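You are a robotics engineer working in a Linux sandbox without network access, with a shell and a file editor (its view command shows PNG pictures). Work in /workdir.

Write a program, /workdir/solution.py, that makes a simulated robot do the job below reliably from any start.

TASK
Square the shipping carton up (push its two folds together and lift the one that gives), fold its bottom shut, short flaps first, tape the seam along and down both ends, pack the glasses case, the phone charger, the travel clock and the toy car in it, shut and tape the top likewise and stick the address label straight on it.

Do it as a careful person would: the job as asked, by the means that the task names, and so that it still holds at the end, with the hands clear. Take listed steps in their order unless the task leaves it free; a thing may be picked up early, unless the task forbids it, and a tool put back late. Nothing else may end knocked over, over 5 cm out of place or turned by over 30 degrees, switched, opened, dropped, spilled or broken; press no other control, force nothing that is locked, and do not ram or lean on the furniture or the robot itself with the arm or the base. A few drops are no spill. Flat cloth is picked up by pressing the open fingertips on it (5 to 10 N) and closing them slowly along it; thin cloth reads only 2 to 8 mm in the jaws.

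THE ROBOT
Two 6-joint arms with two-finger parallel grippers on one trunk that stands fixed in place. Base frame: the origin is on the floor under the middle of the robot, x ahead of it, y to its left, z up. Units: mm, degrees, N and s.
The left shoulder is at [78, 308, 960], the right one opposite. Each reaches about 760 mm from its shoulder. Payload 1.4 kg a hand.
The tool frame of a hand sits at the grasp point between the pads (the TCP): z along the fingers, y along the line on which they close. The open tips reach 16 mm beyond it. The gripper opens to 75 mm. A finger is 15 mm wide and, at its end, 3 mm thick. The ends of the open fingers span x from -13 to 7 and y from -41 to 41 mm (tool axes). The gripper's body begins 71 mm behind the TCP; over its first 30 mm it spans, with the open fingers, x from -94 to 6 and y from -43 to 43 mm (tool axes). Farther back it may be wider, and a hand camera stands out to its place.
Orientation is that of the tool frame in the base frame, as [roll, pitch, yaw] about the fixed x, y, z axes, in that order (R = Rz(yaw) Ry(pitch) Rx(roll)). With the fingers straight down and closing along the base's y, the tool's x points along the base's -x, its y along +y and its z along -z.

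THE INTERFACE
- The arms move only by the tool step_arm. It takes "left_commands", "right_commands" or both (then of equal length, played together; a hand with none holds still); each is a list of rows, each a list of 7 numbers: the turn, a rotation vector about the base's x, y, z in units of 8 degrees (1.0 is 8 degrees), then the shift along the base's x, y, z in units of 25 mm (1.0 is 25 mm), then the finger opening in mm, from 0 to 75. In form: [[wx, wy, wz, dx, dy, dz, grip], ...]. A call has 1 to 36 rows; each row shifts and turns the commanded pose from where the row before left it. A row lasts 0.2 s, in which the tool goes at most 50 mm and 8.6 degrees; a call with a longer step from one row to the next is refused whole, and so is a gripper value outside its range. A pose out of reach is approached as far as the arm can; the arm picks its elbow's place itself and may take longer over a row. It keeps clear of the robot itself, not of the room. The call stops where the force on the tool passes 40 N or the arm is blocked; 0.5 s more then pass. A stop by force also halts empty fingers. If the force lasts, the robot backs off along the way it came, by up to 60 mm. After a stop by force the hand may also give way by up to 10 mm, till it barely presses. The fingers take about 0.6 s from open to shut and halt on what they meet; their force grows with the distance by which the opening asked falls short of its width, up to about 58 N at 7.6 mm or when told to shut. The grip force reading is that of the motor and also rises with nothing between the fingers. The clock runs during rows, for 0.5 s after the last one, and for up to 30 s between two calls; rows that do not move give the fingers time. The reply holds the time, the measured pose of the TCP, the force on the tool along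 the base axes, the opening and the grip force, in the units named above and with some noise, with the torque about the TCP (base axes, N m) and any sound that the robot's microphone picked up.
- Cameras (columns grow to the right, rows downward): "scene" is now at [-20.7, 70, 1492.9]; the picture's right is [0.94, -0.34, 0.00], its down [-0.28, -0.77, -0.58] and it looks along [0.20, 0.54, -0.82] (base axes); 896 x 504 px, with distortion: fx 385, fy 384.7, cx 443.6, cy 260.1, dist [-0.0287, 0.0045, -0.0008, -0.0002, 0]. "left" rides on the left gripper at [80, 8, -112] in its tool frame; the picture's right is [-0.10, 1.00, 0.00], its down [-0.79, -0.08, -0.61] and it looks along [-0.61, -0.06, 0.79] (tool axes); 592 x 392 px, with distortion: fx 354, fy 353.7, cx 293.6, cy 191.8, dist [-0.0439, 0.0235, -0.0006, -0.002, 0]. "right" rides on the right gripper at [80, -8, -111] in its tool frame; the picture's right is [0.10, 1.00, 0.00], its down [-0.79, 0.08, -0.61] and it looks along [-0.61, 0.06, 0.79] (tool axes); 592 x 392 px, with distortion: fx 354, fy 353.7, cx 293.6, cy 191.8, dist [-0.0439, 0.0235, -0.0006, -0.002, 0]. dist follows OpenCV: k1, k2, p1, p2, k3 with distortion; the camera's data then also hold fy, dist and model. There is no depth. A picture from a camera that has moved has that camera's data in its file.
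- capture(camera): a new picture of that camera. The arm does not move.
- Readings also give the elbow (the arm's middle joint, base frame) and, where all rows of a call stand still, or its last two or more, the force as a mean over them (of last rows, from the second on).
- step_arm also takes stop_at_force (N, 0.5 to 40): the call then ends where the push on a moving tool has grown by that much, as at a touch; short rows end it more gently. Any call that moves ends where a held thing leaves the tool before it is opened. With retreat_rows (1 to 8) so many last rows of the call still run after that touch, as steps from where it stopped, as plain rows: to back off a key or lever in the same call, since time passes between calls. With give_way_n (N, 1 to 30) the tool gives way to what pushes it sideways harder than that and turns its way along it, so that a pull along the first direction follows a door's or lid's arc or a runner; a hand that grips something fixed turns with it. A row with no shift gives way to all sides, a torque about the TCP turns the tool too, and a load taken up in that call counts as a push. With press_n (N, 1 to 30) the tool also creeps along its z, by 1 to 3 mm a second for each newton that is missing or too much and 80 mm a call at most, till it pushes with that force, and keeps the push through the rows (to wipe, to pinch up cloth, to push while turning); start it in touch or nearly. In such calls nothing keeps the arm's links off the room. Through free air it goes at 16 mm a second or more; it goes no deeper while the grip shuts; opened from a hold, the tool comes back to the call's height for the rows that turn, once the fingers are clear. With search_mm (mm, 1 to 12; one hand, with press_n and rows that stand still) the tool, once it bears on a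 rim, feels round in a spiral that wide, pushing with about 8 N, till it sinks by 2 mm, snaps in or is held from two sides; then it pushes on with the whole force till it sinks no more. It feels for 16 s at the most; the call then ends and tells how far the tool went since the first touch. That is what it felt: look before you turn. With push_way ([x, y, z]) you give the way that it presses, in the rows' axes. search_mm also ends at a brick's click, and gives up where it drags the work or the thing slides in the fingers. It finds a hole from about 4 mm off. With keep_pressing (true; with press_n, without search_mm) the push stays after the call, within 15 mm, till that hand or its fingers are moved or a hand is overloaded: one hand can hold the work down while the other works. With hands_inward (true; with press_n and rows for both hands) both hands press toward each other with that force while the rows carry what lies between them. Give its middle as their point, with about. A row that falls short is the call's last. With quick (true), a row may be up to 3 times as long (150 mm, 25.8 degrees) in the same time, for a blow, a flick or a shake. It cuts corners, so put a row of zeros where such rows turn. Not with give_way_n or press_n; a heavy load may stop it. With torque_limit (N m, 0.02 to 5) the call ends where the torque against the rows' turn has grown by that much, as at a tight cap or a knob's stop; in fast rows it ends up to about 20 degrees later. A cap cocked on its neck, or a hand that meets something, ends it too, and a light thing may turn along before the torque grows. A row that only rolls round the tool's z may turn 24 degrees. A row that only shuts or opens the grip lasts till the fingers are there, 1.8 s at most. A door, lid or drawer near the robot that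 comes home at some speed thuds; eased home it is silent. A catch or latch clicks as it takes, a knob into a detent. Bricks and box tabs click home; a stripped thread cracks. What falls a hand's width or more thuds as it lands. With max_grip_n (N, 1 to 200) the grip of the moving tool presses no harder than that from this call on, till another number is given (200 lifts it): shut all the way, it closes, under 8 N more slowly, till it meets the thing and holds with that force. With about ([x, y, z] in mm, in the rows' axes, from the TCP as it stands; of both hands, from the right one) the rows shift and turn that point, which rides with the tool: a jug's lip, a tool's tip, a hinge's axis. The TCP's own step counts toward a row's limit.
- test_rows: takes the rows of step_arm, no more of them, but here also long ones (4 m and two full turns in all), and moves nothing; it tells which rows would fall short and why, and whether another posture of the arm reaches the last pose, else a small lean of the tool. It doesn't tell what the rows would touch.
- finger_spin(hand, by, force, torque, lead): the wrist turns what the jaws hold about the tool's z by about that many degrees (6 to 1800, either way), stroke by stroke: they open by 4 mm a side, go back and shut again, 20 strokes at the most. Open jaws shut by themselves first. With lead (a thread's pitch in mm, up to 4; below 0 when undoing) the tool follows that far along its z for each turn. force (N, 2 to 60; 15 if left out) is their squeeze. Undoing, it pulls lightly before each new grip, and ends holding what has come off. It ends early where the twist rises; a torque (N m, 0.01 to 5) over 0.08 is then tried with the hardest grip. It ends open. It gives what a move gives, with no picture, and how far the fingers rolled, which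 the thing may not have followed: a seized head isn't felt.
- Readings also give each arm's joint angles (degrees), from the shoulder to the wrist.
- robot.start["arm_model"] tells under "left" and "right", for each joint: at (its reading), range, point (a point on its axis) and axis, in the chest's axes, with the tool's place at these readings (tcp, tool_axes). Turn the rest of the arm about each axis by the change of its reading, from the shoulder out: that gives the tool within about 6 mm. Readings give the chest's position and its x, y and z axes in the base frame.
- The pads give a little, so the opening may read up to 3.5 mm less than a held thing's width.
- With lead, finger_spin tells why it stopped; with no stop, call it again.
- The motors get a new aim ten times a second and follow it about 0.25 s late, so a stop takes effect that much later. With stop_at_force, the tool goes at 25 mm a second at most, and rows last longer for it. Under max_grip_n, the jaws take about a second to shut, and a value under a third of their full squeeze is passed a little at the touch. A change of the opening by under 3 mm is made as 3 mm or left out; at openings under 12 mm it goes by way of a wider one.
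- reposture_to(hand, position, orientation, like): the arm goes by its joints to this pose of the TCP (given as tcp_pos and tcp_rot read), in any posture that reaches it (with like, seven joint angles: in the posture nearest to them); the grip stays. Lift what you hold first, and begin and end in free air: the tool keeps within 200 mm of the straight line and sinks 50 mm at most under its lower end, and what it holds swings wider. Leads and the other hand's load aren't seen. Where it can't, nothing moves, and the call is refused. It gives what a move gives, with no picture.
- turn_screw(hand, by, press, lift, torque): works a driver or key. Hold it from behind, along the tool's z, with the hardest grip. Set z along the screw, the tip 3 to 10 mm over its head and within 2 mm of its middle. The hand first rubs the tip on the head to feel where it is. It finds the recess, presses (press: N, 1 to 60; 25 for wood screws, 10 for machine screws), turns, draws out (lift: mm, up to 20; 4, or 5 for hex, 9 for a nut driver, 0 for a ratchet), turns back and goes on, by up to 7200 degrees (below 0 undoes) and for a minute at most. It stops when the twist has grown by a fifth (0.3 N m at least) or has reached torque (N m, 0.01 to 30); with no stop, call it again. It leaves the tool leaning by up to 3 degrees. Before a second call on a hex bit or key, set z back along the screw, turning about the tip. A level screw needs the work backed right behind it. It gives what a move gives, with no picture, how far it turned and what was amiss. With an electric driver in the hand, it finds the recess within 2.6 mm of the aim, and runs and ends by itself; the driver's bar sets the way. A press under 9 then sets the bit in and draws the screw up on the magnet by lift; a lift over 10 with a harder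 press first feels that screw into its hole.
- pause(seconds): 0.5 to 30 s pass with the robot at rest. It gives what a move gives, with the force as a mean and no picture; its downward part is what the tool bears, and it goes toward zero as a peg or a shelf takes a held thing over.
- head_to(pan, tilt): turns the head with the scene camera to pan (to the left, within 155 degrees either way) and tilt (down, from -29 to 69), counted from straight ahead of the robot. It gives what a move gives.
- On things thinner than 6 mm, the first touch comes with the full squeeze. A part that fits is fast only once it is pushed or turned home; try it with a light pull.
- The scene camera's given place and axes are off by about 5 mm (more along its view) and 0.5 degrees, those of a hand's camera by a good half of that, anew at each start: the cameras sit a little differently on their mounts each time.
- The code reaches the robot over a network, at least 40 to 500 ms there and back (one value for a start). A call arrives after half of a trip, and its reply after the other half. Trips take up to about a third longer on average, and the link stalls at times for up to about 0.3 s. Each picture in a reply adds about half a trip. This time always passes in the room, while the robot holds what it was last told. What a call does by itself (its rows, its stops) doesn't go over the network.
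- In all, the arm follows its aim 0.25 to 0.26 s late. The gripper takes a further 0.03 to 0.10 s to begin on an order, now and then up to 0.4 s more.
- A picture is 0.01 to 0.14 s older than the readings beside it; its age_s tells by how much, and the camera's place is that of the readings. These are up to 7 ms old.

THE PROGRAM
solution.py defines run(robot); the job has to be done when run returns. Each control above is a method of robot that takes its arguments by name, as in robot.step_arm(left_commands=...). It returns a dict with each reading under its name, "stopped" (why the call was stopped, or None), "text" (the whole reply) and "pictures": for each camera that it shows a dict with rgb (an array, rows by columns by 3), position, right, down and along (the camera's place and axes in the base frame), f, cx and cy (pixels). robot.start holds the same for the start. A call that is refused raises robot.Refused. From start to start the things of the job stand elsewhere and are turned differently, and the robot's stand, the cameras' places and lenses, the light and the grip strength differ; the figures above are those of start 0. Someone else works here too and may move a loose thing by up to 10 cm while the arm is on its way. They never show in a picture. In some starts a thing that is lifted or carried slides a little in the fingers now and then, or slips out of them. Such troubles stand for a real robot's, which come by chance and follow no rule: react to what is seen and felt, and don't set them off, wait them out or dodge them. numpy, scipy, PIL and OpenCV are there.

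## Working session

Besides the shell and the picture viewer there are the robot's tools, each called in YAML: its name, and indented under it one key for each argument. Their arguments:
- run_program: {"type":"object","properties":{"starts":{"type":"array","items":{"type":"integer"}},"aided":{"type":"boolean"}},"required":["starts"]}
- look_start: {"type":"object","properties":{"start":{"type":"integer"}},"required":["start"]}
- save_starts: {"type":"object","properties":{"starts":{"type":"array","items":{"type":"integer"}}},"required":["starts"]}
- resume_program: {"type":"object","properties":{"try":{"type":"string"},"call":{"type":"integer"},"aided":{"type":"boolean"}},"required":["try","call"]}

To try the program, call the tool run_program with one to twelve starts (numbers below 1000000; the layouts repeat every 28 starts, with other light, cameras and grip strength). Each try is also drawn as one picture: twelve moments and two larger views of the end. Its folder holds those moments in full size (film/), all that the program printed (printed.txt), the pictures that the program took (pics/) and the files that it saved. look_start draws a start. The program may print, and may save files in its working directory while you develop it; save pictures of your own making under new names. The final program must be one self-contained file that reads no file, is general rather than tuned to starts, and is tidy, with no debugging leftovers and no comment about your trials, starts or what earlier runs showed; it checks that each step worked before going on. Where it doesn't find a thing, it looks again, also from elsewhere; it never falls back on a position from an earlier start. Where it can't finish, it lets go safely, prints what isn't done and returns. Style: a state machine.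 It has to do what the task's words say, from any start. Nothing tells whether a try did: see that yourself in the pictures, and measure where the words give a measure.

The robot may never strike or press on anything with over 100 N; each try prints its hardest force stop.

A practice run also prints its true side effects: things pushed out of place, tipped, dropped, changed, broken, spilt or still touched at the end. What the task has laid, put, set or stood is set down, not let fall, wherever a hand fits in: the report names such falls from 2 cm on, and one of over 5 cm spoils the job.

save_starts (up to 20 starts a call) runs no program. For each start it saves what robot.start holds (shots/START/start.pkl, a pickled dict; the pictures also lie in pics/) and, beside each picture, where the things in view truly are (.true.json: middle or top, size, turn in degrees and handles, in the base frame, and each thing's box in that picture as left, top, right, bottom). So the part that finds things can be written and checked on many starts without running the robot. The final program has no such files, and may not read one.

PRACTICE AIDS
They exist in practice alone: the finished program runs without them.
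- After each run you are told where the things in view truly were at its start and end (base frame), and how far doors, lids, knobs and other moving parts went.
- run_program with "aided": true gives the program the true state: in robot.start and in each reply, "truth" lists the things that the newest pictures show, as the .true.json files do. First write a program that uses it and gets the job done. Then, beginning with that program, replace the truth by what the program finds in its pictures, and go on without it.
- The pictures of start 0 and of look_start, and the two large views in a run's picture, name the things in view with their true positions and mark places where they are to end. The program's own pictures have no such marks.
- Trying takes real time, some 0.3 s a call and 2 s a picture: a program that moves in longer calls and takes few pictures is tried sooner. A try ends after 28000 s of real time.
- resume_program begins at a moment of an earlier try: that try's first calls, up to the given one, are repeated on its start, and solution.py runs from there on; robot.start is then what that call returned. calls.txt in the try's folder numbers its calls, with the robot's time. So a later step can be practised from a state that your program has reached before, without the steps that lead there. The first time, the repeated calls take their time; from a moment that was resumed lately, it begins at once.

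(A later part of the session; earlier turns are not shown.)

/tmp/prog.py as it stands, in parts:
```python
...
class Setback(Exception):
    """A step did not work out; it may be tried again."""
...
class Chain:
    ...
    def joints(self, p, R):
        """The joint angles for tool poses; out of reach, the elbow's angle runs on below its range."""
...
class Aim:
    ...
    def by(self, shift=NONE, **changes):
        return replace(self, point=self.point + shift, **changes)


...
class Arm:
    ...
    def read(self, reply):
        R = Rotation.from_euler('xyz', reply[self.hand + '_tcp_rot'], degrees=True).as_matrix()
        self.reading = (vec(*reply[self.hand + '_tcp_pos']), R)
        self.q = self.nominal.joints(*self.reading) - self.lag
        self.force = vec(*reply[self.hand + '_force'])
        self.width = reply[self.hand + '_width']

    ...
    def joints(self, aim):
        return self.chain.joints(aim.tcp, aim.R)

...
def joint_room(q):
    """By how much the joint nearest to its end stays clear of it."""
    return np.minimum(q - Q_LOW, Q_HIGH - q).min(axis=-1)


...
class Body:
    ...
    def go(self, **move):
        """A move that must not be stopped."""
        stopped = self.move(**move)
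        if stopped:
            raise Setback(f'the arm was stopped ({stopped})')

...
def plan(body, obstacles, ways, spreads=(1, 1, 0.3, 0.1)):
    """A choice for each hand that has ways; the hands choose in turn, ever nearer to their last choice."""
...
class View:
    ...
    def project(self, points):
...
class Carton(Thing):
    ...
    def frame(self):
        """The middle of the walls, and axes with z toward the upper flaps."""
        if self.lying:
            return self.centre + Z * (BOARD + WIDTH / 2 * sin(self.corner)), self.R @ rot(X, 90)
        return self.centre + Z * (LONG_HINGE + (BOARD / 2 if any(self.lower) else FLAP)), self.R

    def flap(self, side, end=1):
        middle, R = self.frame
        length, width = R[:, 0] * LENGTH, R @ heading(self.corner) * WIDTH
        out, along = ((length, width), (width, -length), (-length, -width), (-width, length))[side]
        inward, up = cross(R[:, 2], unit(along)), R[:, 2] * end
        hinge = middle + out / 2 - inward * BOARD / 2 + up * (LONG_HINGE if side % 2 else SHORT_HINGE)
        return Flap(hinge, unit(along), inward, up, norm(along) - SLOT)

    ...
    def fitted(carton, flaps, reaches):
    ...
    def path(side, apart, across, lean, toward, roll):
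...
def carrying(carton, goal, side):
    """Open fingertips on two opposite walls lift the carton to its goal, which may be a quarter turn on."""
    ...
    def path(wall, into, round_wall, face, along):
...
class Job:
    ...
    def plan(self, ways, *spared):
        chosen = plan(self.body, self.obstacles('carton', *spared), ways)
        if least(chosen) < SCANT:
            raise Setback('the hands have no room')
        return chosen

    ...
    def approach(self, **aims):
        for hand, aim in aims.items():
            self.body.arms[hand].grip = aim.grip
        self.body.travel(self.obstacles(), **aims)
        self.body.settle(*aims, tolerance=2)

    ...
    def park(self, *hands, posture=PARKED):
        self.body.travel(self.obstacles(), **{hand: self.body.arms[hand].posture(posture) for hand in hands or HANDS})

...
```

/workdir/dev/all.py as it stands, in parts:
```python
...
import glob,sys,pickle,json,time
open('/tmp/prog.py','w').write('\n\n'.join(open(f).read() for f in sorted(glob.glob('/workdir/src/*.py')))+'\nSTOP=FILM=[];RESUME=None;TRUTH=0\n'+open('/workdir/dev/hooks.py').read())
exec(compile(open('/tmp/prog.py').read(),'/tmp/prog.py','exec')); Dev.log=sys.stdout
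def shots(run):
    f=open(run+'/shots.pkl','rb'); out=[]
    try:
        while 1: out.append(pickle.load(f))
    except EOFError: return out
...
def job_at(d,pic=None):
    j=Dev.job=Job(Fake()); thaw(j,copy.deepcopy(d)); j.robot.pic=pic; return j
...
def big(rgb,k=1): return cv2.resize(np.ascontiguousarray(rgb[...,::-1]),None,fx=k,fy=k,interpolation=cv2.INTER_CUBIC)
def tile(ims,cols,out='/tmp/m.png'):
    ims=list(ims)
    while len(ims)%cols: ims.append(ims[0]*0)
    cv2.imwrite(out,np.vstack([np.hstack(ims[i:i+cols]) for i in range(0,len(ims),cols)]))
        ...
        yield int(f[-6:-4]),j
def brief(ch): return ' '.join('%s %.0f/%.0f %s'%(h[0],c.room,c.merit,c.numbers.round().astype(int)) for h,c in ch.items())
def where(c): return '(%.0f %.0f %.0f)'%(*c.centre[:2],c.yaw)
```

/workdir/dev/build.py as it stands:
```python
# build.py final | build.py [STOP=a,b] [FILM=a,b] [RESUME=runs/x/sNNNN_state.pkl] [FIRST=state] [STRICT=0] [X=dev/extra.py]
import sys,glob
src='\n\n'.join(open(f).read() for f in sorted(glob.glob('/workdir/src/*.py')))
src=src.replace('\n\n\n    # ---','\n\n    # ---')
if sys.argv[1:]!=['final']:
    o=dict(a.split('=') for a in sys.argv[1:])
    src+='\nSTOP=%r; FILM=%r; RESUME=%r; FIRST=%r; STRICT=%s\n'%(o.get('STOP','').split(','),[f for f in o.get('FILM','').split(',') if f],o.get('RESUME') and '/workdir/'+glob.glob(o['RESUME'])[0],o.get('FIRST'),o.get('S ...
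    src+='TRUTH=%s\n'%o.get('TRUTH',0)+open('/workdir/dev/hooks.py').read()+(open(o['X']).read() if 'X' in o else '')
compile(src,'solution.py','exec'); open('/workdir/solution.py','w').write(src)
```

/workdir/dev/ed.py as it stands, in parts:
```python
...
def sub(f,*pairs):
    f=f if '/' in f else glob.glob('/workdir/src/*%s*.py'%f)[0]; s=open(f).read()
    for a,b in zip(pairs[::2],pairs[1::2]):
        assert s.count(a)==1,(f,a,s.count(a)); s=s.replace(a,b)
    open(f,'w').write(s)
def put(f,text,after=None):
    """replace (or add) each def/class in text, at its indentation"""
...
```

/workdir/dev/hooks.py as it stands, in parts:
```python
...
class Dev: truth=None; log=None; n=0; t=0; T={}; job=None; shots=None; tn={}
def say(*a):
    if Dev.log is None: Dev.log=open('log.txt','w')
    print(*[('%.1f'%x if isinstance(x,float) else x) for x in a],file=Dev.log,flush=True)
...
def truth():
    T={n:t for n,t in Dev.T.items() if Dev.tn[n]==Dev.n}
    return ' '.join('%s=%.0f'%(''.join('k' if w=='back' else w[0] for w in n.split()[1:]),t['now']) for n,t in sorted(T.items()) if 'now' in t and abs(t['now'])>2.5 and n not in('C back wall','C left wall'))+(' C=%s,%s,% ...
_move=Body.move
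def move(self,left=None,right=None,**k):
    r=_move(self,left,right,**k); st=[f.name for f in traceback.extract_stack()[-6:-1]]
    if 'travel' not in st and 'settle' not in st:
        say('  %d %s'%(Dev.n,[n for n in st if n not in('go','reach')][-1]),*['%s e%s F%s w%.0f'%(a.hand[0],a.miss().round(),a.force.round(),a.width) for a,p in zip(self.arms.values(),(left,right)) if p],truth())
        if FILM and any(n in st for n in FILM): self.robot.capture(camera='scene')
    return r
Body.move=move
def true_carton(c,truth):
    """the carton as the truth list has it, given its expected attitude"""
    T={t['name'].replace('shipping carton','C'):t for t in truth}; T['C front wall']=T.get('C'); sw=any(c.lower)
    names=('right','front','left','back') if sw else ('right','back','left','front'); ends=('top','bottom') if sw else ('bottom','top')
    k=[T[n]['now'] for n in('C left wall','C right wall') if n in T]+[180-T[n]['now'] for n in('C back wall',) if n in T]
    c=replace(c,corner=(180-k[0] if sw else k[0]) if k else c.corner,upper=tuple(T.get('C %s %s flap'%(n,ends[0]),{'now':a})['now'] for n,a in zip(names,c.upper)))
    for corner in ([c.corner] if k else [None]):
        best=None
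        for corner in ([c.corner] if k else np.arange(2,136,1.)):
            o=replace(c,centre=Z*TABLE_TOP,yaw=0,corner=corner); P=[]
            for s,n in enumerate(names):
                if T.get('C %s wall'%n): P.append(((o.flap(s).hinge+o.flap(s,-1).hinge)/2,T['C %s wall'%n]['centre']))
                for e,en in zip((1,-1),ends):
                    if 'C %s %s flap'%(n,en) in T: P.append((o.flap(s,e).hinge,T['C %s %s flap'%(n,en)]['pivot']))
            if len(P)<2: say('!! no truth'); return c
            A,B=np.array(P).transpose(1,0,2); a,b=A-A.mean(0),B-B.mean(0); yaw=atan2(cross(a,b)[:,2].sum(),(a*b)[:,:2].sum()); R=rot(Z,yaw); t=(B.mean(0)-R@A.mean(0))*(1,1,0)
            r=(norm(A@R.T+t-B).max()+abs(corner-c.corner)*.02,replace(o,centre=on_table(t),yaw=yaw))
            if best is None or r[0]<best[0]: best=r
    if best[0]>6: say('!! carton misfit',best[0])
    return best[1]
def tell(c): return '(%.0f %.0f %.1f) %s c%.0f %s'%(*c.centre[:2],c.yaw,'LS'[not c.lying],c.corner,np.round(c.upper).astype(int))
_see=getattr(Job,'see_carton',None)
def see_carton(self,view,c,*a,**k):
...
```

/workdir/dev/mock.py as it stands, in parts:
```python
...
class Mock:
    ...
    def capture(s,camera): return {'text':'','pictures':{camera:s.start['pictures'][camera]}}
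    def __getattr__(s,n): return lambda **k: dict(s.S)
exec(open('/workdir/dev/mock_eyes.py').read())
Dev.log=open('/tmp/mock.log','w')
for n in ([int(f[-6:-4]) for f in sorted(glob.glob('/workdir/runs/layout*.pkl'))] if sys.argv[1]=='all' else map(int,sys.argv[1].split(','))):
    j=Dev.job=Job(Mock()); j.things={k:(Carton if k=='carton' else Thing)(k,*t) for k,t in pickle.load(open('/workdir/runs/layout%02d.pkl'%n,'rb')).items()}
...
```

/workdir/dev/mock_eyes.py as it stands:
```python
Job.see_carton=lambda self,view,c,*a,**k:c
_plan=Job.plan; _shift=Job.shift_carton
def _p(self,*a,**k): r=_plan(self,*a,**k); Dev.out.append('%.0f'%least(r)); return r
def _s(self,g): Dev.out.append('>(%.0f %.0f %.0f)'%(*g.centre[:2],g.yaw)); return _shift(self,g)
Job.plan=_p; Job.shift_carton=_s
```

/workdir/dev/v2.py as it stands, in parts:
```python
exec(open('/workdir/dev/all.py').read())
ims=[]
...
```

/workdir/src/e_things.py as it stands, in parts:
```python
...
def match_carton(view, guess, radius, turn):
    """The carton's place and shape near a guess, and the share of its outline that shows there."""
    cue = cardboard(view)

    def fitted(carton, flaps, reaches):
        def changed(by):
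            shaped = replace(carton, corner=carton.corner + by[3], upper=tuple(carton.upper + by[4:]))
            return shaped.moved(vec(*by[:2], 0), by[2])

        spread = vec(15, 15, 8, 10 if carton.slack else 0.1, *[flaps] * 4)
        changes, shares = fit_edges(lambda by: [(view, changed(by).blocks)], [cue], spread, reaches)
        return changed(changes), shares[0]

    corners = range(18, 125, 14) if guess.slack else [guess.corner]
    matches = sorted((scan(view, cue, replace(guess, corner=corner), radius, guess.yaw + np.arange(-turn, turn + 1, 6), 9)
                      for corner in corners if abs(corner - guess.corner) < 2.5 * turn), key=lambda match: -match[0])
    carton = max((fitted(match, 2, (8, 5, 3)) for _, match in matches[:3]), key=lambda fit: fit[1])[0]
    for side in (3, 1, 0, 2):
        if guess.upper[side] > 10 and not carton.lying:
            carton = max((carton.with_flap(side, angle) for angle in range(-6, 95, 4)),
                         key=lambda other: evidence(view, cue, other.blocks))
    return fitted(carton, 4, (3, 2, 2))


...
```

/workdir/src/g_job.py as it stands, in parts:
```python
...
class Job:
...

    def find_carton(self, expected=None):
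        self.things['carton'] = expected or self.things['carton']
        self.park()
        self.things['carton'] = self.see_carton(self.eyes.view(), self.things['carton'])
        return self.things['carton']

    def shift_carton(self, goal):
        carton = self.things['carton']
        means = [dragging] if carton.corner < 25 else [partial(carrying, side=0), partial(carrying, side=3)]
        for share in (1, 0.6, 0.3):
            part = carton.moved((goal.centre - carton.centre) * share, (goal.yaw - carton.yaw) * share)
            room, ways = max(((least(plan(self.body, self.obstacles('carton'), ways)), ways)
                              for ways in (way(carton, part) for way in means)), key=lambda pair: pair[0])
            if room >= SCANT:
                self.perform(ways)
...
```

View /tmp/m.png

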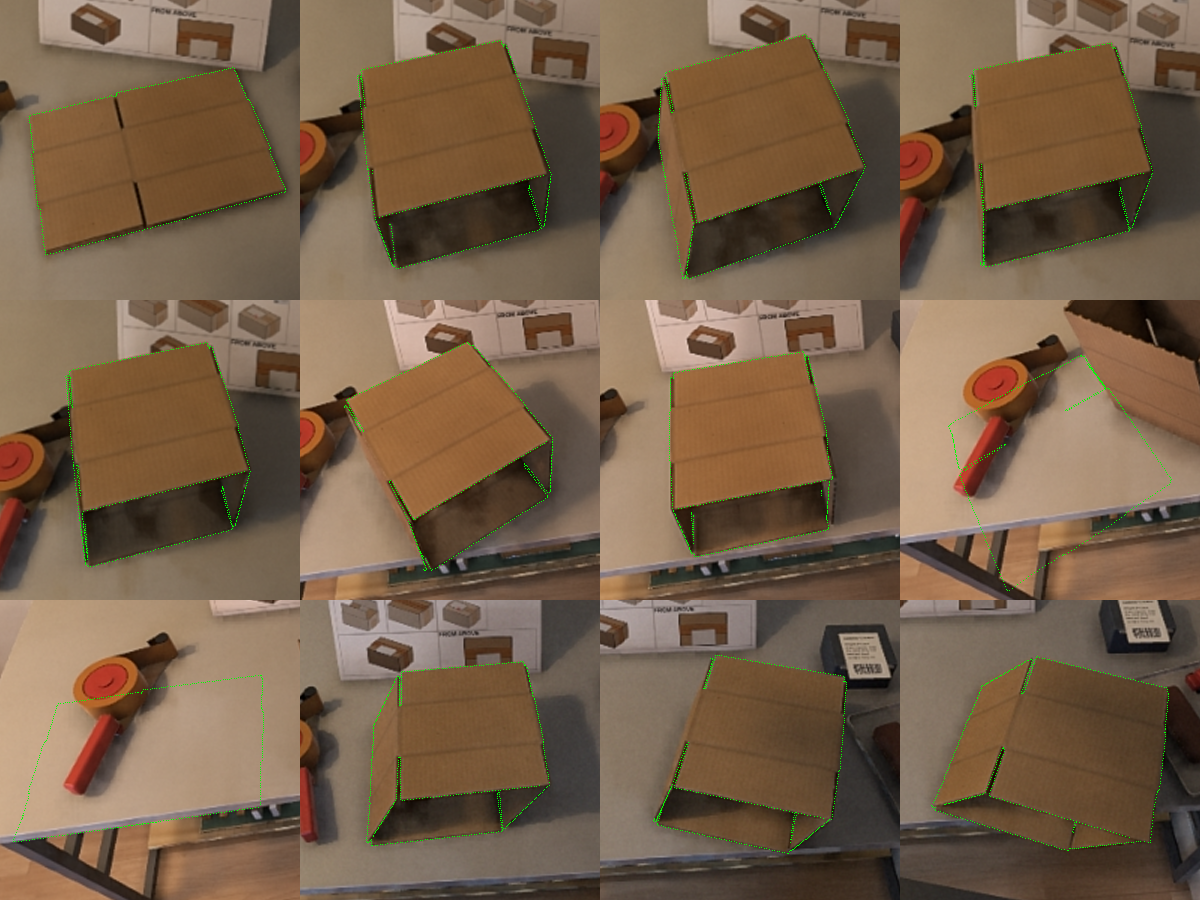

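```bash
cd /workdir && cat > /tmp/e.py <<'E'
import sys; sys.path.insert(0,'dev')
from ed import *
put('job','''
    def find_carton(self, expected=None):
        """Look at the carton: first where it should be, then ever more widely and in other attitudes."""
        before = self.things['carton']
        self.things['carton'] = expected = expected or before
        self.park()
        view = self.eyes.view()
        for guesses, radius, turn in (([expected], 36, 12), ([expected, before], 100, 42), ([expected, before], 200, 90)):
            carton, share = max((match_carton(view, guess, radius, turn) for guess in guesses), key=lambda fit: fit[1])
            if share > 0.62:
                self.things['carton'] = carton
                return carton
        raise Setback('the carton is not to be seen')
''')
sub('things','''        if guess.upper[side] > 10 and not carton.lying:
            carton = max(''','''        if not carton.lying:
            carton = max(''','fitted(match, 2, (8, 5, 3))','fitted(match, 0.1, (8, 5, 3))','fitted(carton, 4, (3, 2, 2))','fitted(carton, 0.1 if carton.lying else 3, (3, 2, 2))')
s=open('dev/hooks.py').read()
a=s.index('def true_carton'); b=s.index('def tell'); s=s[:a]+s[b:]
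a=s.index('_see=getattr'); b=s.index('def brief')
s=s[:a]+'''_match=match_carton
def match_carton(view,g,*a):
    c,sh=_match(view,g,*a); e=''
    if Dev.tn.get('C')==Dev.n: k=1 if any(c.lower) else 3; e='err %s %.1f'%(((c.flap(k).hinge+c.flap(k,-1).hinge)/2-Dev.T['C']['centre']).round(),c.yaw-Dev.T['C']['yaw'])
    say('  seen',Dev.n,tell(g),'->',tell(c),'%.2f'%sh,e,truth().split(' C=')[0]); return c,sh
'''+s[b:]
s=s.replace('''    r=_move(self,left,right,**k); st=[f.name for f in traceback.extract_stack()[-6:-1]]
''','''    st=[f.name for f in traceback.extract_stack()[-7:-1] if f.name!='move']; P=[[p] if isinstance(p,Aim) else list(p or []) for p in (left,right)]; left,right=P
    if max(map(len,P))>1 and 'travel' not in st and any(n in st for n in FILM):
        for i in range(max(map(len,P))):
            r=move(self,*[p and p[min(i,len(p)-1)] for p in P],**k)
            if r: break
        return r
    r=_move(self,left,right,**k)
''')
open('dev/hooks.py','w').write(s)
open('dev/mock_eyes.py','w').write(open('dev/mock_eyes.py').read().replace("Job.see_carton=lambda self,view,c,*a,**k:c","match_carton=lambda view,c,*a:(c,1)")) if 0 else None
sub('dev/mock_eyes.py',"Job.see_carton=lambda self,view,c,*a,**k:c","match_carton=lambda view,c,*a:(c,1)")
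E
python3 /tmp/e.py; cat > dev/film.py <<'E'
# film.py run first last [size] [scale] [camera]: crops round the carton of the pictures that a run took
exec(open('/workdir/dev/all.py').read())
run=sorted(glob.glob('/workdir/runs/'+sys.argv[1]))[-1]; a,b=map(int,sys.argv[2:4]); o=sys.argv[4:]
size=int(o[0]) if o else 130; k=float(o[1]) if o[1:] else 1.2; cam=o[2] if o[2:] else 'scene'; ims=[]; at=None
for e in shots(run):
    if a<=e[0]<=b and e[1] in cam:
        if e[1]=='scene':
            j=job_at(e[3],e[2]); at=at if at is not None else j.eyes.view().project(j.things['carton'].frame[0]).astype(int); x,y=at
            im=big(np.pad(e[2]['rgb'],((size,size),(size,size),(0,0)))[y+size//8:y+2*size-size//8,x:x+2*size],k)
        else: im=big(e[2]['rgb'],k)
        cv2.putText(im,str(e[0]),(3,14),0,.5,(0,255,255)); ims.append(im)
tile(ims,min(len(ims),1300//ims[0].shape[1]))
E
python3 dev/build.py FILM=perform RESUME=runs/053_start2/s0117* STOP=fold_short_flaps && python3 dev/mock.py 2
```

```text
2 |su 17 |to >(492 145 -81) 25 24 sim 135 cpu 9
```

resume_program:
  try: "053_start2"
  call: 117
  aided: true

```text
start 2: the program ran to its end; ended at 653 s after 334 calls; force stops 0; side effects: none; picture: runs/054_start2/film.png
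truly, at the start (base frame, mm): shipping carton middle [483.0, 195.0, 742.0], turned -57.0 degrees; glasses case middle [618.0, -253.0, 762.0], turned -74.0 degrees; phone charger middle [511.0, -200.0, 758.0], turned -80.0 degrees; travel clock middle [526.0, -274.0, 772.0], turned -71.0 degrees; toy car middle [546.0, -350.0, 763.0], turned -73.0 degrees; address label middle [767.0, -206.0, 815.0], turned -73.0 degrees; shipping carton left bottom flap middle [393.0, 179.0, 748.0], turned to 0.0 degrees (shut 90.0, open 0.0); shipping carton front bottom flap middle [408.0, 148.0, 742.0], turned to 0.0 degrees (shut 90.0, open 0.0); lost property tray middle [573.0, -264.0, 747.0], turned -76.0 degrees; shipping carton right bottom flap middle [511.0, -6.0, 744.0], turned to -0.0 degrees (shut 90.0, open 0.0); shipping carton back bottom flap middle [489.0, 21.0, 751.0], turned to 0.0 degrees (shut 90.0, open 0.0); shipping carton left wall middle [464.0, 225.0, 748.0], turned to 2.0 degrees (shut 90.0, open 0.0); shipping carton back wall middle [564.0, 69.0, 751.0], turned to 178.0 degrees (shut 90.0, open 0.0); shipping carton left top flap middle [536.0, 271.0, 748.0], turned to 0.0 degrees (shut 90.0, open 0.0); shipping carton front top flap middle [558.0, 243.0, 742.0], turned to 0.0 degrees (shut 90.0, open 0.0); shipping carton back top flap middle [639.0, 117.0, 751.0], turned to 0.0 degrees (shut 90.0, open 0.0)
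truly, at the end (base frame, mm): shipping carton middle [421.0, 174.0, 742.0], turned -79.0 degrees; glasses case middle [618.0, -253.0, 762.0], turned -74.0 degrees; phone charger middle [511.0, -200.0, 758.0], turned -80.0 degrees; travel clock middle [526.0, -274.0, 772.0], turned -71.0 degrees; toy car middle [546.0, -350.0, 763.0], turned -73.0 degrees; address label middle [767.0, -206.0, 815.0], turned -73.0 degrees
truly, parts that move: shipping carton left bottom flap turns from 90 (shut) to 0 (open) degrees: 0 at the start, -0.2 to 1.6 on the way, 1.1 at the end; shipping carton front bottom flap turns from 90 (shut) to 0 (open) degrees: 0 at the start, 0 to 0.9 on the way, 0.3 at the end; shipping carton right bottom flap turns from 90 (shut) to 0 (open) degrees: -0 at the start, -0 to 4.6 on the way, 1.3 at the end; shipping carton back bottom flap turns from 90 (shut) to 0 (open) degrees: 0 at the start, 0 to 0.4 on the way, 0.4 at the end; shipping carton left wall turns from 90 (shut) to 0 (open) degrees: 2 at the start, 2 to 135 on the way, 85.9 at the end; shipping carton back wall turns from 90 (shut) to 0 (open) degrees: 178 at the start, 45 to 178 on the way, 94.1 at the end; shipping carton left top flap turns from 90 (shut) to 0 (open) degrees: 0 at the start, -1.5 to 1.1 on the way, -0.3 at the end; shipping carton front top flap turns from 90 (shut) to 0 (open) degrees: 0 at the start, 0 to 5.5 on the way, 1.1 at the end
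```

```bash
cd /workdir && head -52 runs/054_start2/log.txt | cut -c1-170; grep -E 'plan|seen|SETB' runs/054_start2/log.txt | tail -22 | cut -c1-150
```

```text
== tip_over 117 t 0 cpu 0.3
  plan l 25/25 [56  0  0  0] r 25/24 [60 46  0  0]
  121 perform l e[-2.  0. -3.] F[ 1.  0. -1.] w75 r e[-1. -2. -1.] F[3. 2. 0.] w75  C=[491. 210. 742.],-56.0,0
  123 perform l e[-0.  0. -1.] F[-4.  7. -1.] w75 r e[-6. -0. -1.] F[ 7. -4. -1.] w75  C=[494. 203. 742.],-57.0,0
  125 perform l e[1. 1. 0.] F[-5.  5. -2.] w75 r e[-6. -1. -3.] F[ 3. -6. -1.] w75 rw=89 C=[494. 203. 742.],-57.0,0
  127 perform l e[2. 1. 0.] F[-4.  6. -0.] w75 r e[-6.  3.  0.] F[ 6. -5. -1.] w75  C=[496. 190. 742.],-63.0,0
  129 perform l e[ 2.  1. -0.] F[-5.  4.  0.] w75 r e[-7.  3.  1.] F[ 4. -5. -2.] w75 rw=89 C=[498. 175. 742.],-69.0,0
  131 perform l e[ 1.  1. -0.] F[-2.  6. -0.] w75 r e[-6.  4.  2.] F[ 4. -5. -2.] w75 rw=90 C=[500. 160. 742.],-74.0,0
  133 perform l e[ 1. -0.  1.] F[-3.  5.  1.] w75 r e[-5.  3.  3.] F[ 4. -6. -1.] w75 rw=90 C=[502. 144. 742.],-80.0,0
  135 perform l e[ 1. -0.  2.] F[-1.  6.  1.] w75 r e[-6.  2.  1.] F[ 0. -7.  1.] w75 rw=91 C=[503. 143. 742.],-81.0,0
  137 perform l e[-0. -2. -2.] F[-1. -0.  0.] w75 r e[-3.  2.  1.] F[ 1. -0. -0.] w75 rw=91 C=[503. 143. 742.],-81.0,0
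  139 perform l e[ 1. -1. -0.] F[-1. -2. -0.] w75 r e[-2.  0.  1.] F[ 2.  2. -2.] w75 rw=86 C=[503. 143. 742.],-81.0,0
  seen 142 (483 137 -80.5) L c85 [0 0 0 0] -> (506 135 -80.5) L c85 [0 0 0 0] 0.86 err [ 1. -2. -0.] 0.5 
  plan l 24/21 [ 52 -77   1   0] r 25/22 [78 80  0  0]
  147 perform l e[-0.  2. -2.] F[1. 0. 1.] w75 r e[ 1. -0.  3.] F[-2. -1.  1.] w75 rw=86 C=[503. 142. 742.],-81.0,0
  149 perform l e[-1. -0. -2.] F[-1.  7.  1.] w75 r e[-1.  3.  5.] F[-1. -8.  1.] w75 rw=90 C=[503. 137. 742.],-81.0,0
  151 perform l e[-3. -1. -4.] F[-0.  7. -3.] w75 r e[-2.  2.  1.] F[ 3. -6. -2.] w75 rw=91 C=[501. 137. 750.],-81.0,1
  153 perform l e[ 1. -0.  0.] F[-2.  6. -3.] w75 r e[-2.  5.  5.] F[-0. -6. -1.] w75 rw=87 C=[474. 131. 795.],-81.0,22
  155 perform l e[-1. -3.  3.] F[-3.  4.  0.] w75 r e[1. 5. 6.] F[ 0. -6. -0.] w75 rw=82 C=[441. 126. 831.],-74.0,41
  157 perform l e[ -4. -18.   8.] F[-2.  0.  0.] w75 r e[-16.  19.   9.] F[-2. -2.  1.] w75 rw=61 C=[466. 143. 789.],-75.0,25
  159 perform l e[  8. -18.  28.] F[-3. -0.  3.] w75 r e[-13.  19.  13.] F[ 2. -3.  1.] w75 ktf=3 ftf=4 rw=62 C=[465. 145. 788.],-75.0,23
  161 perform l e[ 11. -20.  39.] F[0. 1. 8.] w75 r e[-14.  16.  13.] F[ 0. -3.  1.] w75 ktf=5 ftf=5 rw=64 C=[464. 146. 782.],-76.0,20
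  163 perform l e[ 4. -2. 12.] F[-2. -0.  1.] w75 r e[ 2. -0.  3.] F[ 3. -2. -0.] w75 rw=75 C=[473. 146. 754.],-75.0,7
  165 perform l e[ 1. -1.  1.] F[-3. -3.  1.] w75 r e[0. 1. 3.] F[-3.  0.  0.] w75 rw=80 C=[470. 153. 742.],-77.0,0
  seen 169 (506 135 -80.5) S c90 [0 0 0 0] -> (520 98 -75.9) S c75 [ 2 47  1  2] 0.38 err [-27. -55. 125.] 1.1 
  seen 169 (506 135 -80.5) S c90 [0 0 0 0] -> (425 121 -79.3) S c93 [ 5  0 22 22] 0.43 err [-119.  -50.  125.] -2.3 
  seen 169 (506 135 -80.5) L c85 [0 0 0 0] -> (475 137 -76.2) L c79 [0 0 0 0] 0.84 err [ 2. -2. -0.] 0.8 
== tip_over 169 t 233.4 cpu 14.7
  plan l 25/23 [ 51 -68   0   0] r 20/17 [50 84  0  0]
  172 perform l e[-0.  3. -2.] F[0. 2. 1.] w75 r e[ 5. -3.  2.] F[-1. -2.  2.] w75 rw=84 C=[474. 148. 742.],-76.0,0
  174 perform l e[-2.  1. -2.] F[-3.  8.  2.] w75 r e[1. 2. 3.] F[ 2. -7.  2.] w75 rw=90 C=[474. 141. 742.],-76.0,0
  176 perform l e[-1.  1. -3.] F[-2.  7. -1.] w75 r e[-0.  1. -4.] F[ 3. -7. -2.] w75 rw=92 C=[473. 140. 750.],-77.0,2
  178 perform l e[ 1. -1.  2.] F[-1.  6. -1.] w75 r e[2. 2. 5.] F[ 3. -5. -1.] w75 rw=83 C=[444. 132. 792.],-73.0,21
  180 perform l e[ -4. -15.   6.] F[-2.  0. -0.] w75 r e[-14.  14.   5.] F[ 0. -2. -2.] w75 rw=59 C=[455. 165. 779.],-65.0,20
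  182 perform l e[ -2. -17.  11.] F[-1. -2. -0.] w75 r e[-14.  19.  10.] F[-4. -1. -0.] w75 rw=71 C=[440. 206. 742.],-71.0,0
  184 perform l e[ 10. -20.  29.] F[-3. -2.  4.] w75 r e[-12.  21.  12.] F[-5. -2. -0.] w75  C=[440. 206. 743.],-71.0,1
  186 perform l e[  5. -21.  18.] F[ 1. -0.  2.] w75 r e[-12.  22.  11.] F[-1. -0. -1.] w75  C=[426. 243. 742.],-68.0,0
  188 perform l e[ 3. -2.  8.] F[ 0. -0.  2.] w75 r e[1. 1. 5.] F[-4.  0.  0.] w75  C=[420. 272. 742.],-66.0,0
  190 perform l e[ 3. -3.  6.] F[-2. -3.  2.] w75 r e[1. 1. 4.] F[-3.  0.  0.] w75  C=[415. 296. 742.],-63.0,0
  seen 194 (475 137 -76.2) S c90 [0 0 0 0] -> (440 189 -85.8) S c89 [94  1  1 17] 0.27 err [ -52. -112.  125.] -22.8 
  seen 194 (475 137 -76.2) S c90 [0 0 0 0] -> (386 228 -70.7) S c57 [90 -1  0 12] 0.37 err [-103.  -51.  125.] -7.7 
  seen 194 (475 137 -76.2) L c79 [0 0 0 0] -> (436 254 -63.4) L c56 [0 0 0 0] 0.93 err [ 2. -4. -0.] -0.4 
== tip_over 194 t 270.6 cpu 19.5
  plan l 25/25 [ 52 -28   0   0] r 25/25 [62 29  0  0]
  196 perform l e[-0.  4.  3.] F[-1.  3.  0.] w75 r e[11. -8.  0.] F[ 1. -3.  1.] w75  C=[422. 289. 742.],-62.0,0
  198 perform l e[-1. -5.  5.] F[-4.  5.  1.] w75 r e[-5.  9.  4.] F[ 1. -6.  2.] w75  C=[432. 270. 765.],-57.0,12
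  200 perform l e[-2. -8.  4.] F[-1.  5. -0.] w75 r e[-6. 11.  4.] F[ 3. -4. -1.] w75 rw=64 C=[431. 271. 772.],-57.0,16
  202 perform l e[-2. -7.  5.] F[-3.  3.  2.] w75 r e[-11.  15.  10.] F[ 5. -1.  0.] w75 rw=60 C=[438. 244. 775.],-61.0,18
  204 perform l e[-3. -8.  7.] F[-4.  4.  2.] w75 r e[-11.  16.  12.] F[ 4. -3. -1.] w75 rw=58 C=[449. 216. 777.],-65.0,19
  206 perform l e[-3. -9.  8.] F[-3.  3.  2.] w75 r e[-10.  17.  13.] F[ 3. -2. -1.] w75 rw=58 C=[461. 187. 777.],-69.0,19
  208 perform l e[ -3. -10.   9.] F[-3.  3.  1.] w75 r e[-8. 18. 15.] F[ 1. -2.  1.] w75 rw=57 C=[474. 158. 779.],-73.0,20
  210 perform l e[-1. -8. 10.] F[-3.  6.  2.] w75 r e[-4. 14. 19.] F[ 0. -6.  2.] w75 rw=60 C=[478. 155. 774.],-73.0,17
  plan l 25/25 [ 52 -28   0   0] r 25/25 [55 23  0  0]
  seen 267 (483 137 -80.5) L c56 [1 0 1 0] -> (517 160 -65.3) L c59 [1 0 1 0] 0.94 err [ 2. -4. -0.] -0.3 
  plan l 25/25 [62  6  0  0] r 25/24 [60 58  0  0]
  seen 293 (480 120 -82.4) L c59 [1 0 1 0] -> (473 133 -84.3) L c65 [1 0 1 0] 0.93 err [ 1. -5. -0.] -0.3 
  plan l 21/18 [ 51 -79   1   0] r 22/20 [44 70  0  0]
  seen 319 (473 133 -84.3) S c90 [1 0 1 0] -> (460 145 -81.1) S c116 [29 41 -1 -5] 0.22 err [-59. -17. 125.] 0.9 
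  seen 319 (473 133 -84.3) S c90 [1 0 1 0] -> (398 39 -83.3) S c91 [ 8 -3 -5 34] 0.41 err [-134.  -91.  125.] -1.3 
  seen 319 (473 133 -84.3) L c65 [1 0 1 0] -> (463 73 -82.3) L c56 [1 0 1 0] 0.95 err [ 2. -4. -0.] -0.3 
  plan l 25/24 [ 52 -66   0   0] r 18/16 [78 72  0  0]
  seen 343 (463 73 -82.3) S c90 [1 0 1 0] -> (429 56 -76.8) S c87 [86 35  9 90] 0.43 err [-53. -30. 125.] 0.2 
  seen 343 (463 73 -82.3) S c90 [1 0 1 0] -> (370 -25 -77.3) S c0 [-8 -2 96  8] 0.44 err [-54. -26. 125.] -0.3 
  seen 343 (463 73 -82.3) L c56 [1 0 1 0] -> (409 66 -76.7) L c85 [1 0 1 0] 0.87 err [ 1. -1. -0.] 0.3 
  plan l 25/25 [58  2  0  0] r 25/25 [55 13  0  0]
  seen 370 (478 88 -81.9) L c85 [1 0 1 0] -> (477 92 -81.0) L c75 [1 0 1 0] 0.91 err [ 1. -3. -0.] -1.0 
  plan l 25/23 [ 51 -68   0   0] r 20/18 [70 73  0  0]
  seen 396 (477 92 -81.0) S c90 [1 0 1 0] -> (464 141 -83.4) S c91 [ 2 45 94 15] 0.46 err [-51. -93. 125.] -0.4 
  seen 396 (477 92 -81.0) S c90 [1 0 1 0] -> (389 117 -84.0) S c83 [ 5  1  5 74] 0.46 err [-126. -106.  125.] -1.0 
  seen 396 (477 92 -81.0) L c75 [1 0 1 0] -> (444 179 -83.5) L c56 [ 1 -1  1  0] 0.89 err [ 1. -4. -0.] -0.5 
  plan l 25/24 [ 46 -25   0   0] r 25/25 [59 -6  0  0]
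  seen 424 (483 137 -80.5) L c56 [ 1 -1  1  0] -> (470 134 -82.6) L c74 [ 1 -1  1  0] 0.87 err [ 1. -3. -0.] 0.4 
  plan l 25/21 [ 51 -76   1   0] r 25/23 [67 70  0  0]
  seen 451 (470 134 -82.6) S c90 [ 1 -1  1  0] -> (450 167 -79.0) S c91 [82 89 23 90] 0.80 err [-46. -23. 125.] 0.0 
```

```bash
cd /workdir && python3 dev/film.py 054_start2 150 160 130 1.65
```

```text
(no output)
```

View /tmp/m.png

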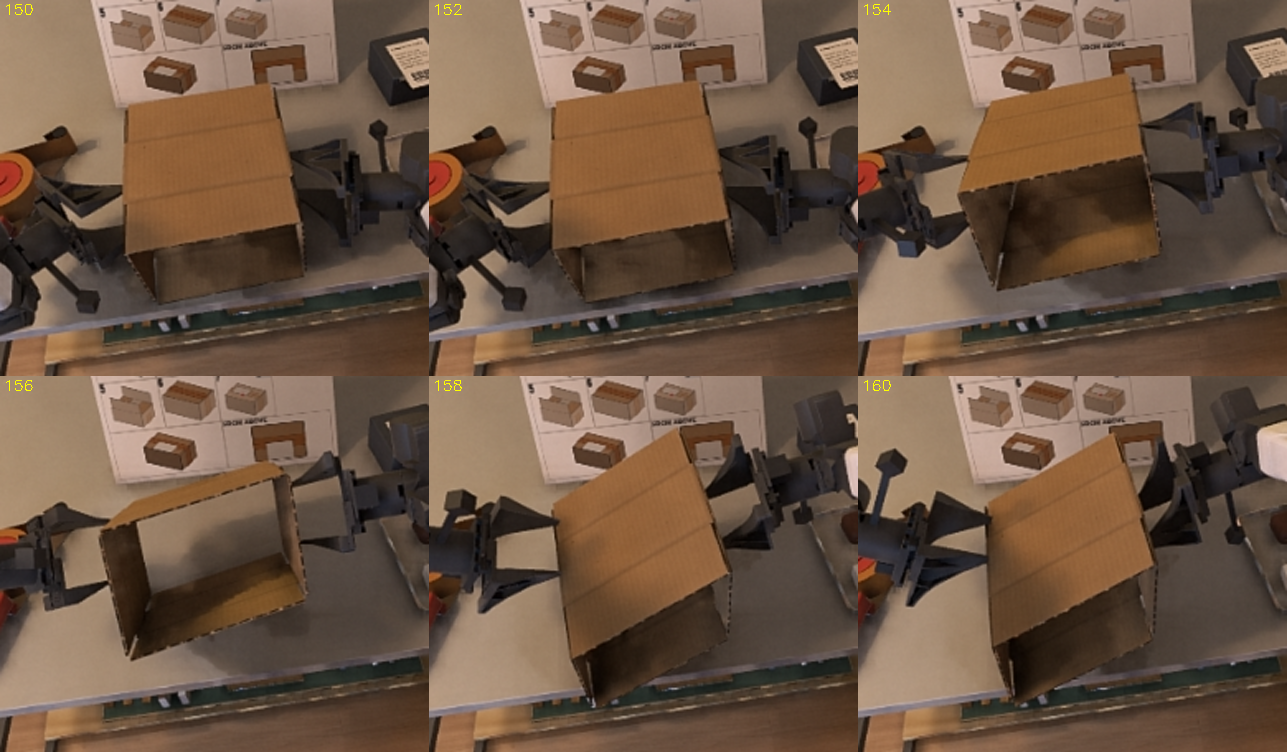

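```bash
cd /workdir && cat > dev/x1.py <<'E'
def extra(job):
    b=job.body
    for F in (7,14,22):
        c=job.find_carton(); ch=job.plan(carrying(c,c,0)); P={h:k.aims for h,k in ch.items()}
        job.approach(**{h:p[0] for h,p in P.items()})
        b.go(step=8,**{h:[p[1],p[2].by(push=p[2].push*F/7)] for h,p in P.items()}); job.robot.capture(camera='scene')
        b.go(step=8,**{h:b.arms[h].aim.by(Z*40) for h in P}); job.robot.capture(camera='scene')
        for k in range(3): b.go(rest=8,**{h:b.arms[h].aim for h in P})
        job.robot.capture(camera='scene')
        b.go(step=8,**{h:[b.arms[h].aim.by(-Z*38),p[1],p[0]] for h,p in P.items()})
E
python3 dev/build.py RESUME=runs/053_start2/s0117* STOP=tip_over X=dev/x1.py
```

```text
(no output)
```

resume_program:
  try: "053_start2"
  call: 117
  aided: true

```text
start 2: the program ran to its end; ended at 243 s after 35 calls; force stops 0; side effects: lp carton right is still touched; lp carton back is still touched; picture: runs/055_start2/film.png
truly, at the start (base frame, mm): shipping carton middle [483.0, 195.0, 742.0], turned -57.0 degrees; glasses case middle [618.0, -253.0, 762.0], turned -74.0 degrees; phone charger middle [511.0, -200.0, 758.0], turned -80.0 degrees; travel clock middle [526.0, -274.0, 772.0], turned -71.0 degrees; toy car middle [546.0, -350.0, 763.0], turned -73.0 degrees; address label middle [767.0, -206.0, 815.0], turned -73.0 degrees; shipping carton left bottom flap middle [393.0, 179.0, 748.0], turned to 0.0 degrees (shut 90.0, open 0.0); shipping carton front bottom flap middle [408.0, 148.0, 742.0], turned to 0.0 degrees (shut 90.0, open 0.0); lost property tray middle [573.0, -264.0, 747.0], turned -76.0 degrees; shipping carton right bottom flap middle [511.0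, -6.0, 744.0], turned to -0.0 degrees (shut 90.0, open 0.0); shipping carton back bottom flap middle [489.0, 21.0, 751.0], turned to 0.0 degrees (shut 90.0, open 0.0); shipping carton left wall middle [464.0, 225.0, 748.0], turned to 2.0 degrees (shut 90.0, open 0.0); shipping carton back wall middle [564.0, 69.0, 751.0], turned to 178.0 degrees (shut 90.0, open 0.0); shipping carton left top flap middle [536.0, 271.0, 748.0], turned to 0.0 degrees (shut 90.0, open 0.0); shipping carton front top flap middle [558.0, 243.0, 742.0], turned to 0.0 degrees (shut 90.0, open 0.0); shipping carton back top flap middle [639.0, 117.0, 751.0], turned to 0.0 degrees (shut 90.0, open 0.0)
truly, at the end (base frame, mm): shipping carton middle [408.0, 285.0, 778.0], turned -53.0 degrees; shipping carton inside top [356.0, 277.0, 850.0], turned -53.0 degrees; phone charger middle [511.0, -200.0, 758.0], turned -80.0 degrees; toy car middle [546.0, -350.0, 763.0], turned -73.0 degrees; address label middle [767.0, -206.0, 815.0], turned -73.0 degrees; shipping carton right wall middle [501.0, 162.0, 870.0], turned to 29.5 degrees (shut 90.0, open 0.0); shipping carton back wall middle [466.0, 207.0, 894.0], turned to 150.5 degrees (shut 90.0, open 0.0); shipping carton right bottom flap middle [433.0, 111.0, 870.0], turned to 0.4 degrees (shut 90.0, open 0.0); shipping carton left wall middle [373.0, 330.0, 801.0], turned to 29.5 degrees (shut 90.0, open 0.0); shipping carton right top flap middle [568.0, 214.0, 871.0], turned to -0.0 degrees (shut 90.0, open 0.0); shipping carton back top flap middle [537.0, 261.0, 895.0], turned to 0.0 degrees (shut 90.0, open 0.0); shipping carton left top flap middle [440.0, 381.0, 802.0], turned to -0.0 degrees (shut 90.0, open 0.0); shipping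 carton front top flap middle [478.0, 339.0, 779.0], turned to 0.5 degrees (shut 90.0, open 0.0); shipping carton back bottom flap middle [396.0, 153.0, 893.0], turned to 0.0 degrees (shut 90.0, open 0.0); shipping carton left bottom flap middle [306.0, 278.0, 800.0], turned to -0.2 degrees (shut 90.0, open 0.0); shipping carton front bottom flap middle [337.0, 231.0, 777.0], turned to 0.0 degrees (shut 90.0, open 0.0)
truly, parts that move: shipping carton left bottom flap turns from 90 (shut) to 0 (open) degrees: 0 at the start, -0.2 to 0 on the way, -0.2 at the end; shipping carton front bottom flap turns from 90 (shut) to 0 (open) degrees: 0 at the start, 0 to 0 on the way, 0 at the end; shipping carton right bottom flap turns from 90 (shut) to 0 (open) degrees: -0 at the start, -0 to 0.4 on the way, 0.4 at the end; shipping carton back bottom flap turns from 90 (shut) to 0 (open) degrees: 0 at the start, 0 to 0 on the way, 0 at the end; shipping carton left wall turns from 90 (shut) to 0 (open) degrees: 2 at the start, 2 to 90.5 on the way, 29.5 at the end; shipping carton back wall turns from 90 (shut) to 0 (open) degrees: 178 at the start, 89.5 to 178 on the way, 150.5 at the end; shipping carton left top flap turns from 90 (shut) to 0 (open) degrees: 0 at the start, 0 to 0 on the way, -0 at the end; shipping carton front top flap turns from 90 (shut) to 0 (open) degrees: 0 at the start, 0 to 0.5 on the way, 0.5 at the end
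extra failed the arm was stopped (stopped in row 5 (right hand): the arm was blocked (hand on something outside); the commanded pose is now the measured one)
```

```bash
cd /workdir && cat $(ls -d runs/0*/ | tail -1)log.txt | cut -c1-170
```

```text
== stop tip_over 117 0
  seen 119 (486 192 -57.8) L c85 [0 0 0 0] -> (499 199 -56.4) L c84 [0 0 0 0] 0.91 err [ 2. -3. -0.] -0.4 
  plan l 25/25 [ 58 -10   0   0] r 25/24 [62 61  0  0]
  122 extra l e[-1. -1.  0.] F[-4.  6.  1.] w75 r e[-4.  1. -3.] F[ 6. -5. -1.] w75  C=[494. 202. 742.],-56.0,0
  124 extra l e[ 5. -1.  4.] F[-3.  4. -1.] w75 r e[-5.  3. -2.] F[ 3. -4. -1.] w75  C=[488. 209. 763.],-55.0,11
  126 extra l e[ 5. -1.  4.] F[-2.  4. -1.] w75 r e[-5.  3. -2.] F[ 4. -4. -1.] w75 rw=72 C=[486. 210. 763.],-55.0,11
  127 extra l e[ 5. -1.  4.] F[-4.  4. -0.] w75 r e[-5.  3. -2.] F[ 4. -5.  0.] w75 rw=72 C=[486. 210. 763.],-55.0,11
  128 extra l e[ 5. -1.  4.] F[-3.  4. -0.] w75 r e[-5.  3. -2.] F[ 4. -3. -1.] w75 rw=72 C=[486. 210. 763.],-55.0,11
  130 extra l e[1. 1. 1.] F[ 0. -1. -1.] w75 r e[-1.  1. -1.] F[-4. -1.  1.] w75 rw=82 C=[488. 210. 742.],-55.0,0
  seen 132 (499 199 -56.4) L c84 [0 0 0 0] -> (496 199 -54.8) L c83 [0 0 0 0] 0.93 err [ 2. -3. -0.] 0.2 
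  plan l 25/25 [61  1  0  0] r 25/23 [62 72  0  0]
  135 extra l e[0. 2. 2.] F[-7. 11. -0.] w75 r e[-8.  4. -0.] F[  8. -11.  -1.] w75  C=[489. 202. 742.],-54.0,0
  137 extra l e[-1. -2.  1.] F[-7.  9. -1.] w75 r e[-10.   8.  13.] F[10. -8.  0.] w75  C=[487. 203. 769.],-54.0,14
  139 extra l e[-1. -2.  1.] F[-7.  9. -0.] w75 r e[-10.   8.  13.] F[ 8. -8.  1.] w75 rw=74 C=[487. 203. 769.],-54.0,14
  140 extra l e[-1. -2.  1.] F[-7.  9. -0.] w75 r e[-10.   8.  13.] F[ 8. -9.  2.] w75 rw=74 C=[487. 203. 769.],-54.0,14
  141 extra l e[-1. -2.  1.] F[-6.  9. -1.] w75 r e[-10.   8.  13.] F[ 8. -8.  1.] w75 rw=74 C=[487. 203. 769.],-54.0,14
  143 extra l e[ 0.  1. -1.] F[-1. -3.  1.] w75 r e[-1. -0.  0.] F[-4. -2.  2.] w75 rw=86 C=[490. 202. 742.],-54.0,0
  seen 146 (496 199 -54.8) L c83 [0 0 0 0] -> (495 195 -54.0) L c86 [0 0 0 0] 0.91 err [ 2. -3. -0.] -0.0 
  plan l 25/25 [60  0  0  0] r 25/23 [62 72  0  0]
  150 extra l e[2. 1. 5.] F[-14.  16.  -0.] w75 r e[-9.  8.  3.] F[ 14. -16.  -2.] w75  C=[489. 195. 742.],-54.0,0
  >> 152 stops so far: 1 stopped in row 5 (right hand): the arm was blocked (hand on something outside); the commanded pose is now the measured one
  152 extra l e[0. 0. 0.] F[-1. -2. -0.] w75 r e[0. 0. 0.] F[-1. -4. -1.] w75  C=[406. 286. 782.],-53.0,21
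Traceback (most recent call last):
  File "solution.py", line 1528, in run
    try: 'extra' in globals() and extra(job)
                                  ~~~~~^^^^^
  File "solution.py", line 1536, in extra
    b.go(step=8,**{h:b.arms[h].aim.by(Z*40) for h in P}); job.robot.capture(camera='scene')
    ~~~~^^^^^^^^^^^^^^^^^^^^^^^^^^^^^^^^^^^^^^^^^^^^^^^^
  File "solution.py", line 464, in go
    raise Setback(f'the arm was stopped ({stopped})')
<run_path>.Setback: the arm was stopped (stopped in row 5 (right hand): the arm was blocked (hand on something outside); the commanded pose is now the measured one)
```

```bash
cd /workdir && python3 dev/film.py 055_start2 123 138 110 1.95
```

```text
(no output)
```

View /tmp/m.png

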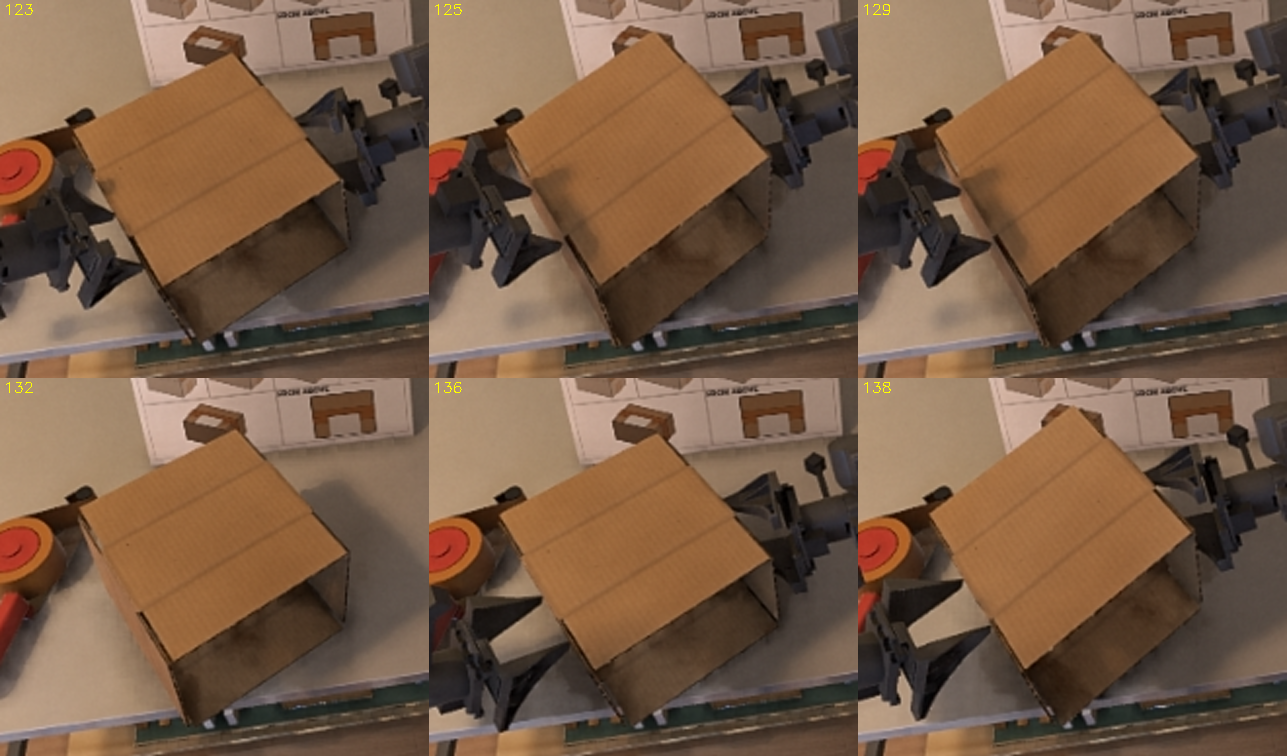

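```bash
cd /workdir && cat > dev/x1.py <<'E'
def extra(job):
    b=job.body
    for face,into,F in ((-1,55,7),(1,55,7),(1,25,7),(-1,55,3),(1,55,3)):
        c=job.find_carton(); W=carrying(c,c,0); say('---',face,into,F)
        P={h:w.path(into,0,face,0) for h,w in W.items()}
        if min(joint_room(b.arms[h].joints(a)) for h,p in P.items() for a in p)<1: say('no'); continue
        job.approach(**{h:p[0] for h,p in P.items()})
        b.go(step=8,**{h:[p[1],p[2].by(push=p[2].push*F/7)] for h,p in P.items()}); job.robot.capture(camera='scene')
        b.go(step=8,**{h:b.arms[h].aim.by(Z*40) for h in P}); job.robot.capture(camera='scene')
        b.go(rest=8,**{h:b.arms[h].aim for h in P})
        b.go(step=8,**{h:[b.arms[h].aim.by(-Z*38),p[1],p[0]] for h,p in P.items()})
E
python3 dev/build.py RESUME=runs/053_start2/s0117* STOP=tip_over X=dev/x1.py; cat > dev/L <<'E'
#!/bin/bash
cat $(ls -d /workdir/runs/[0-9]*${1:+start$1}/ | tail -1)log.txt | cut -c1-${2:-170}
E
chmod +x dev/L
```

```text
(no output)
```

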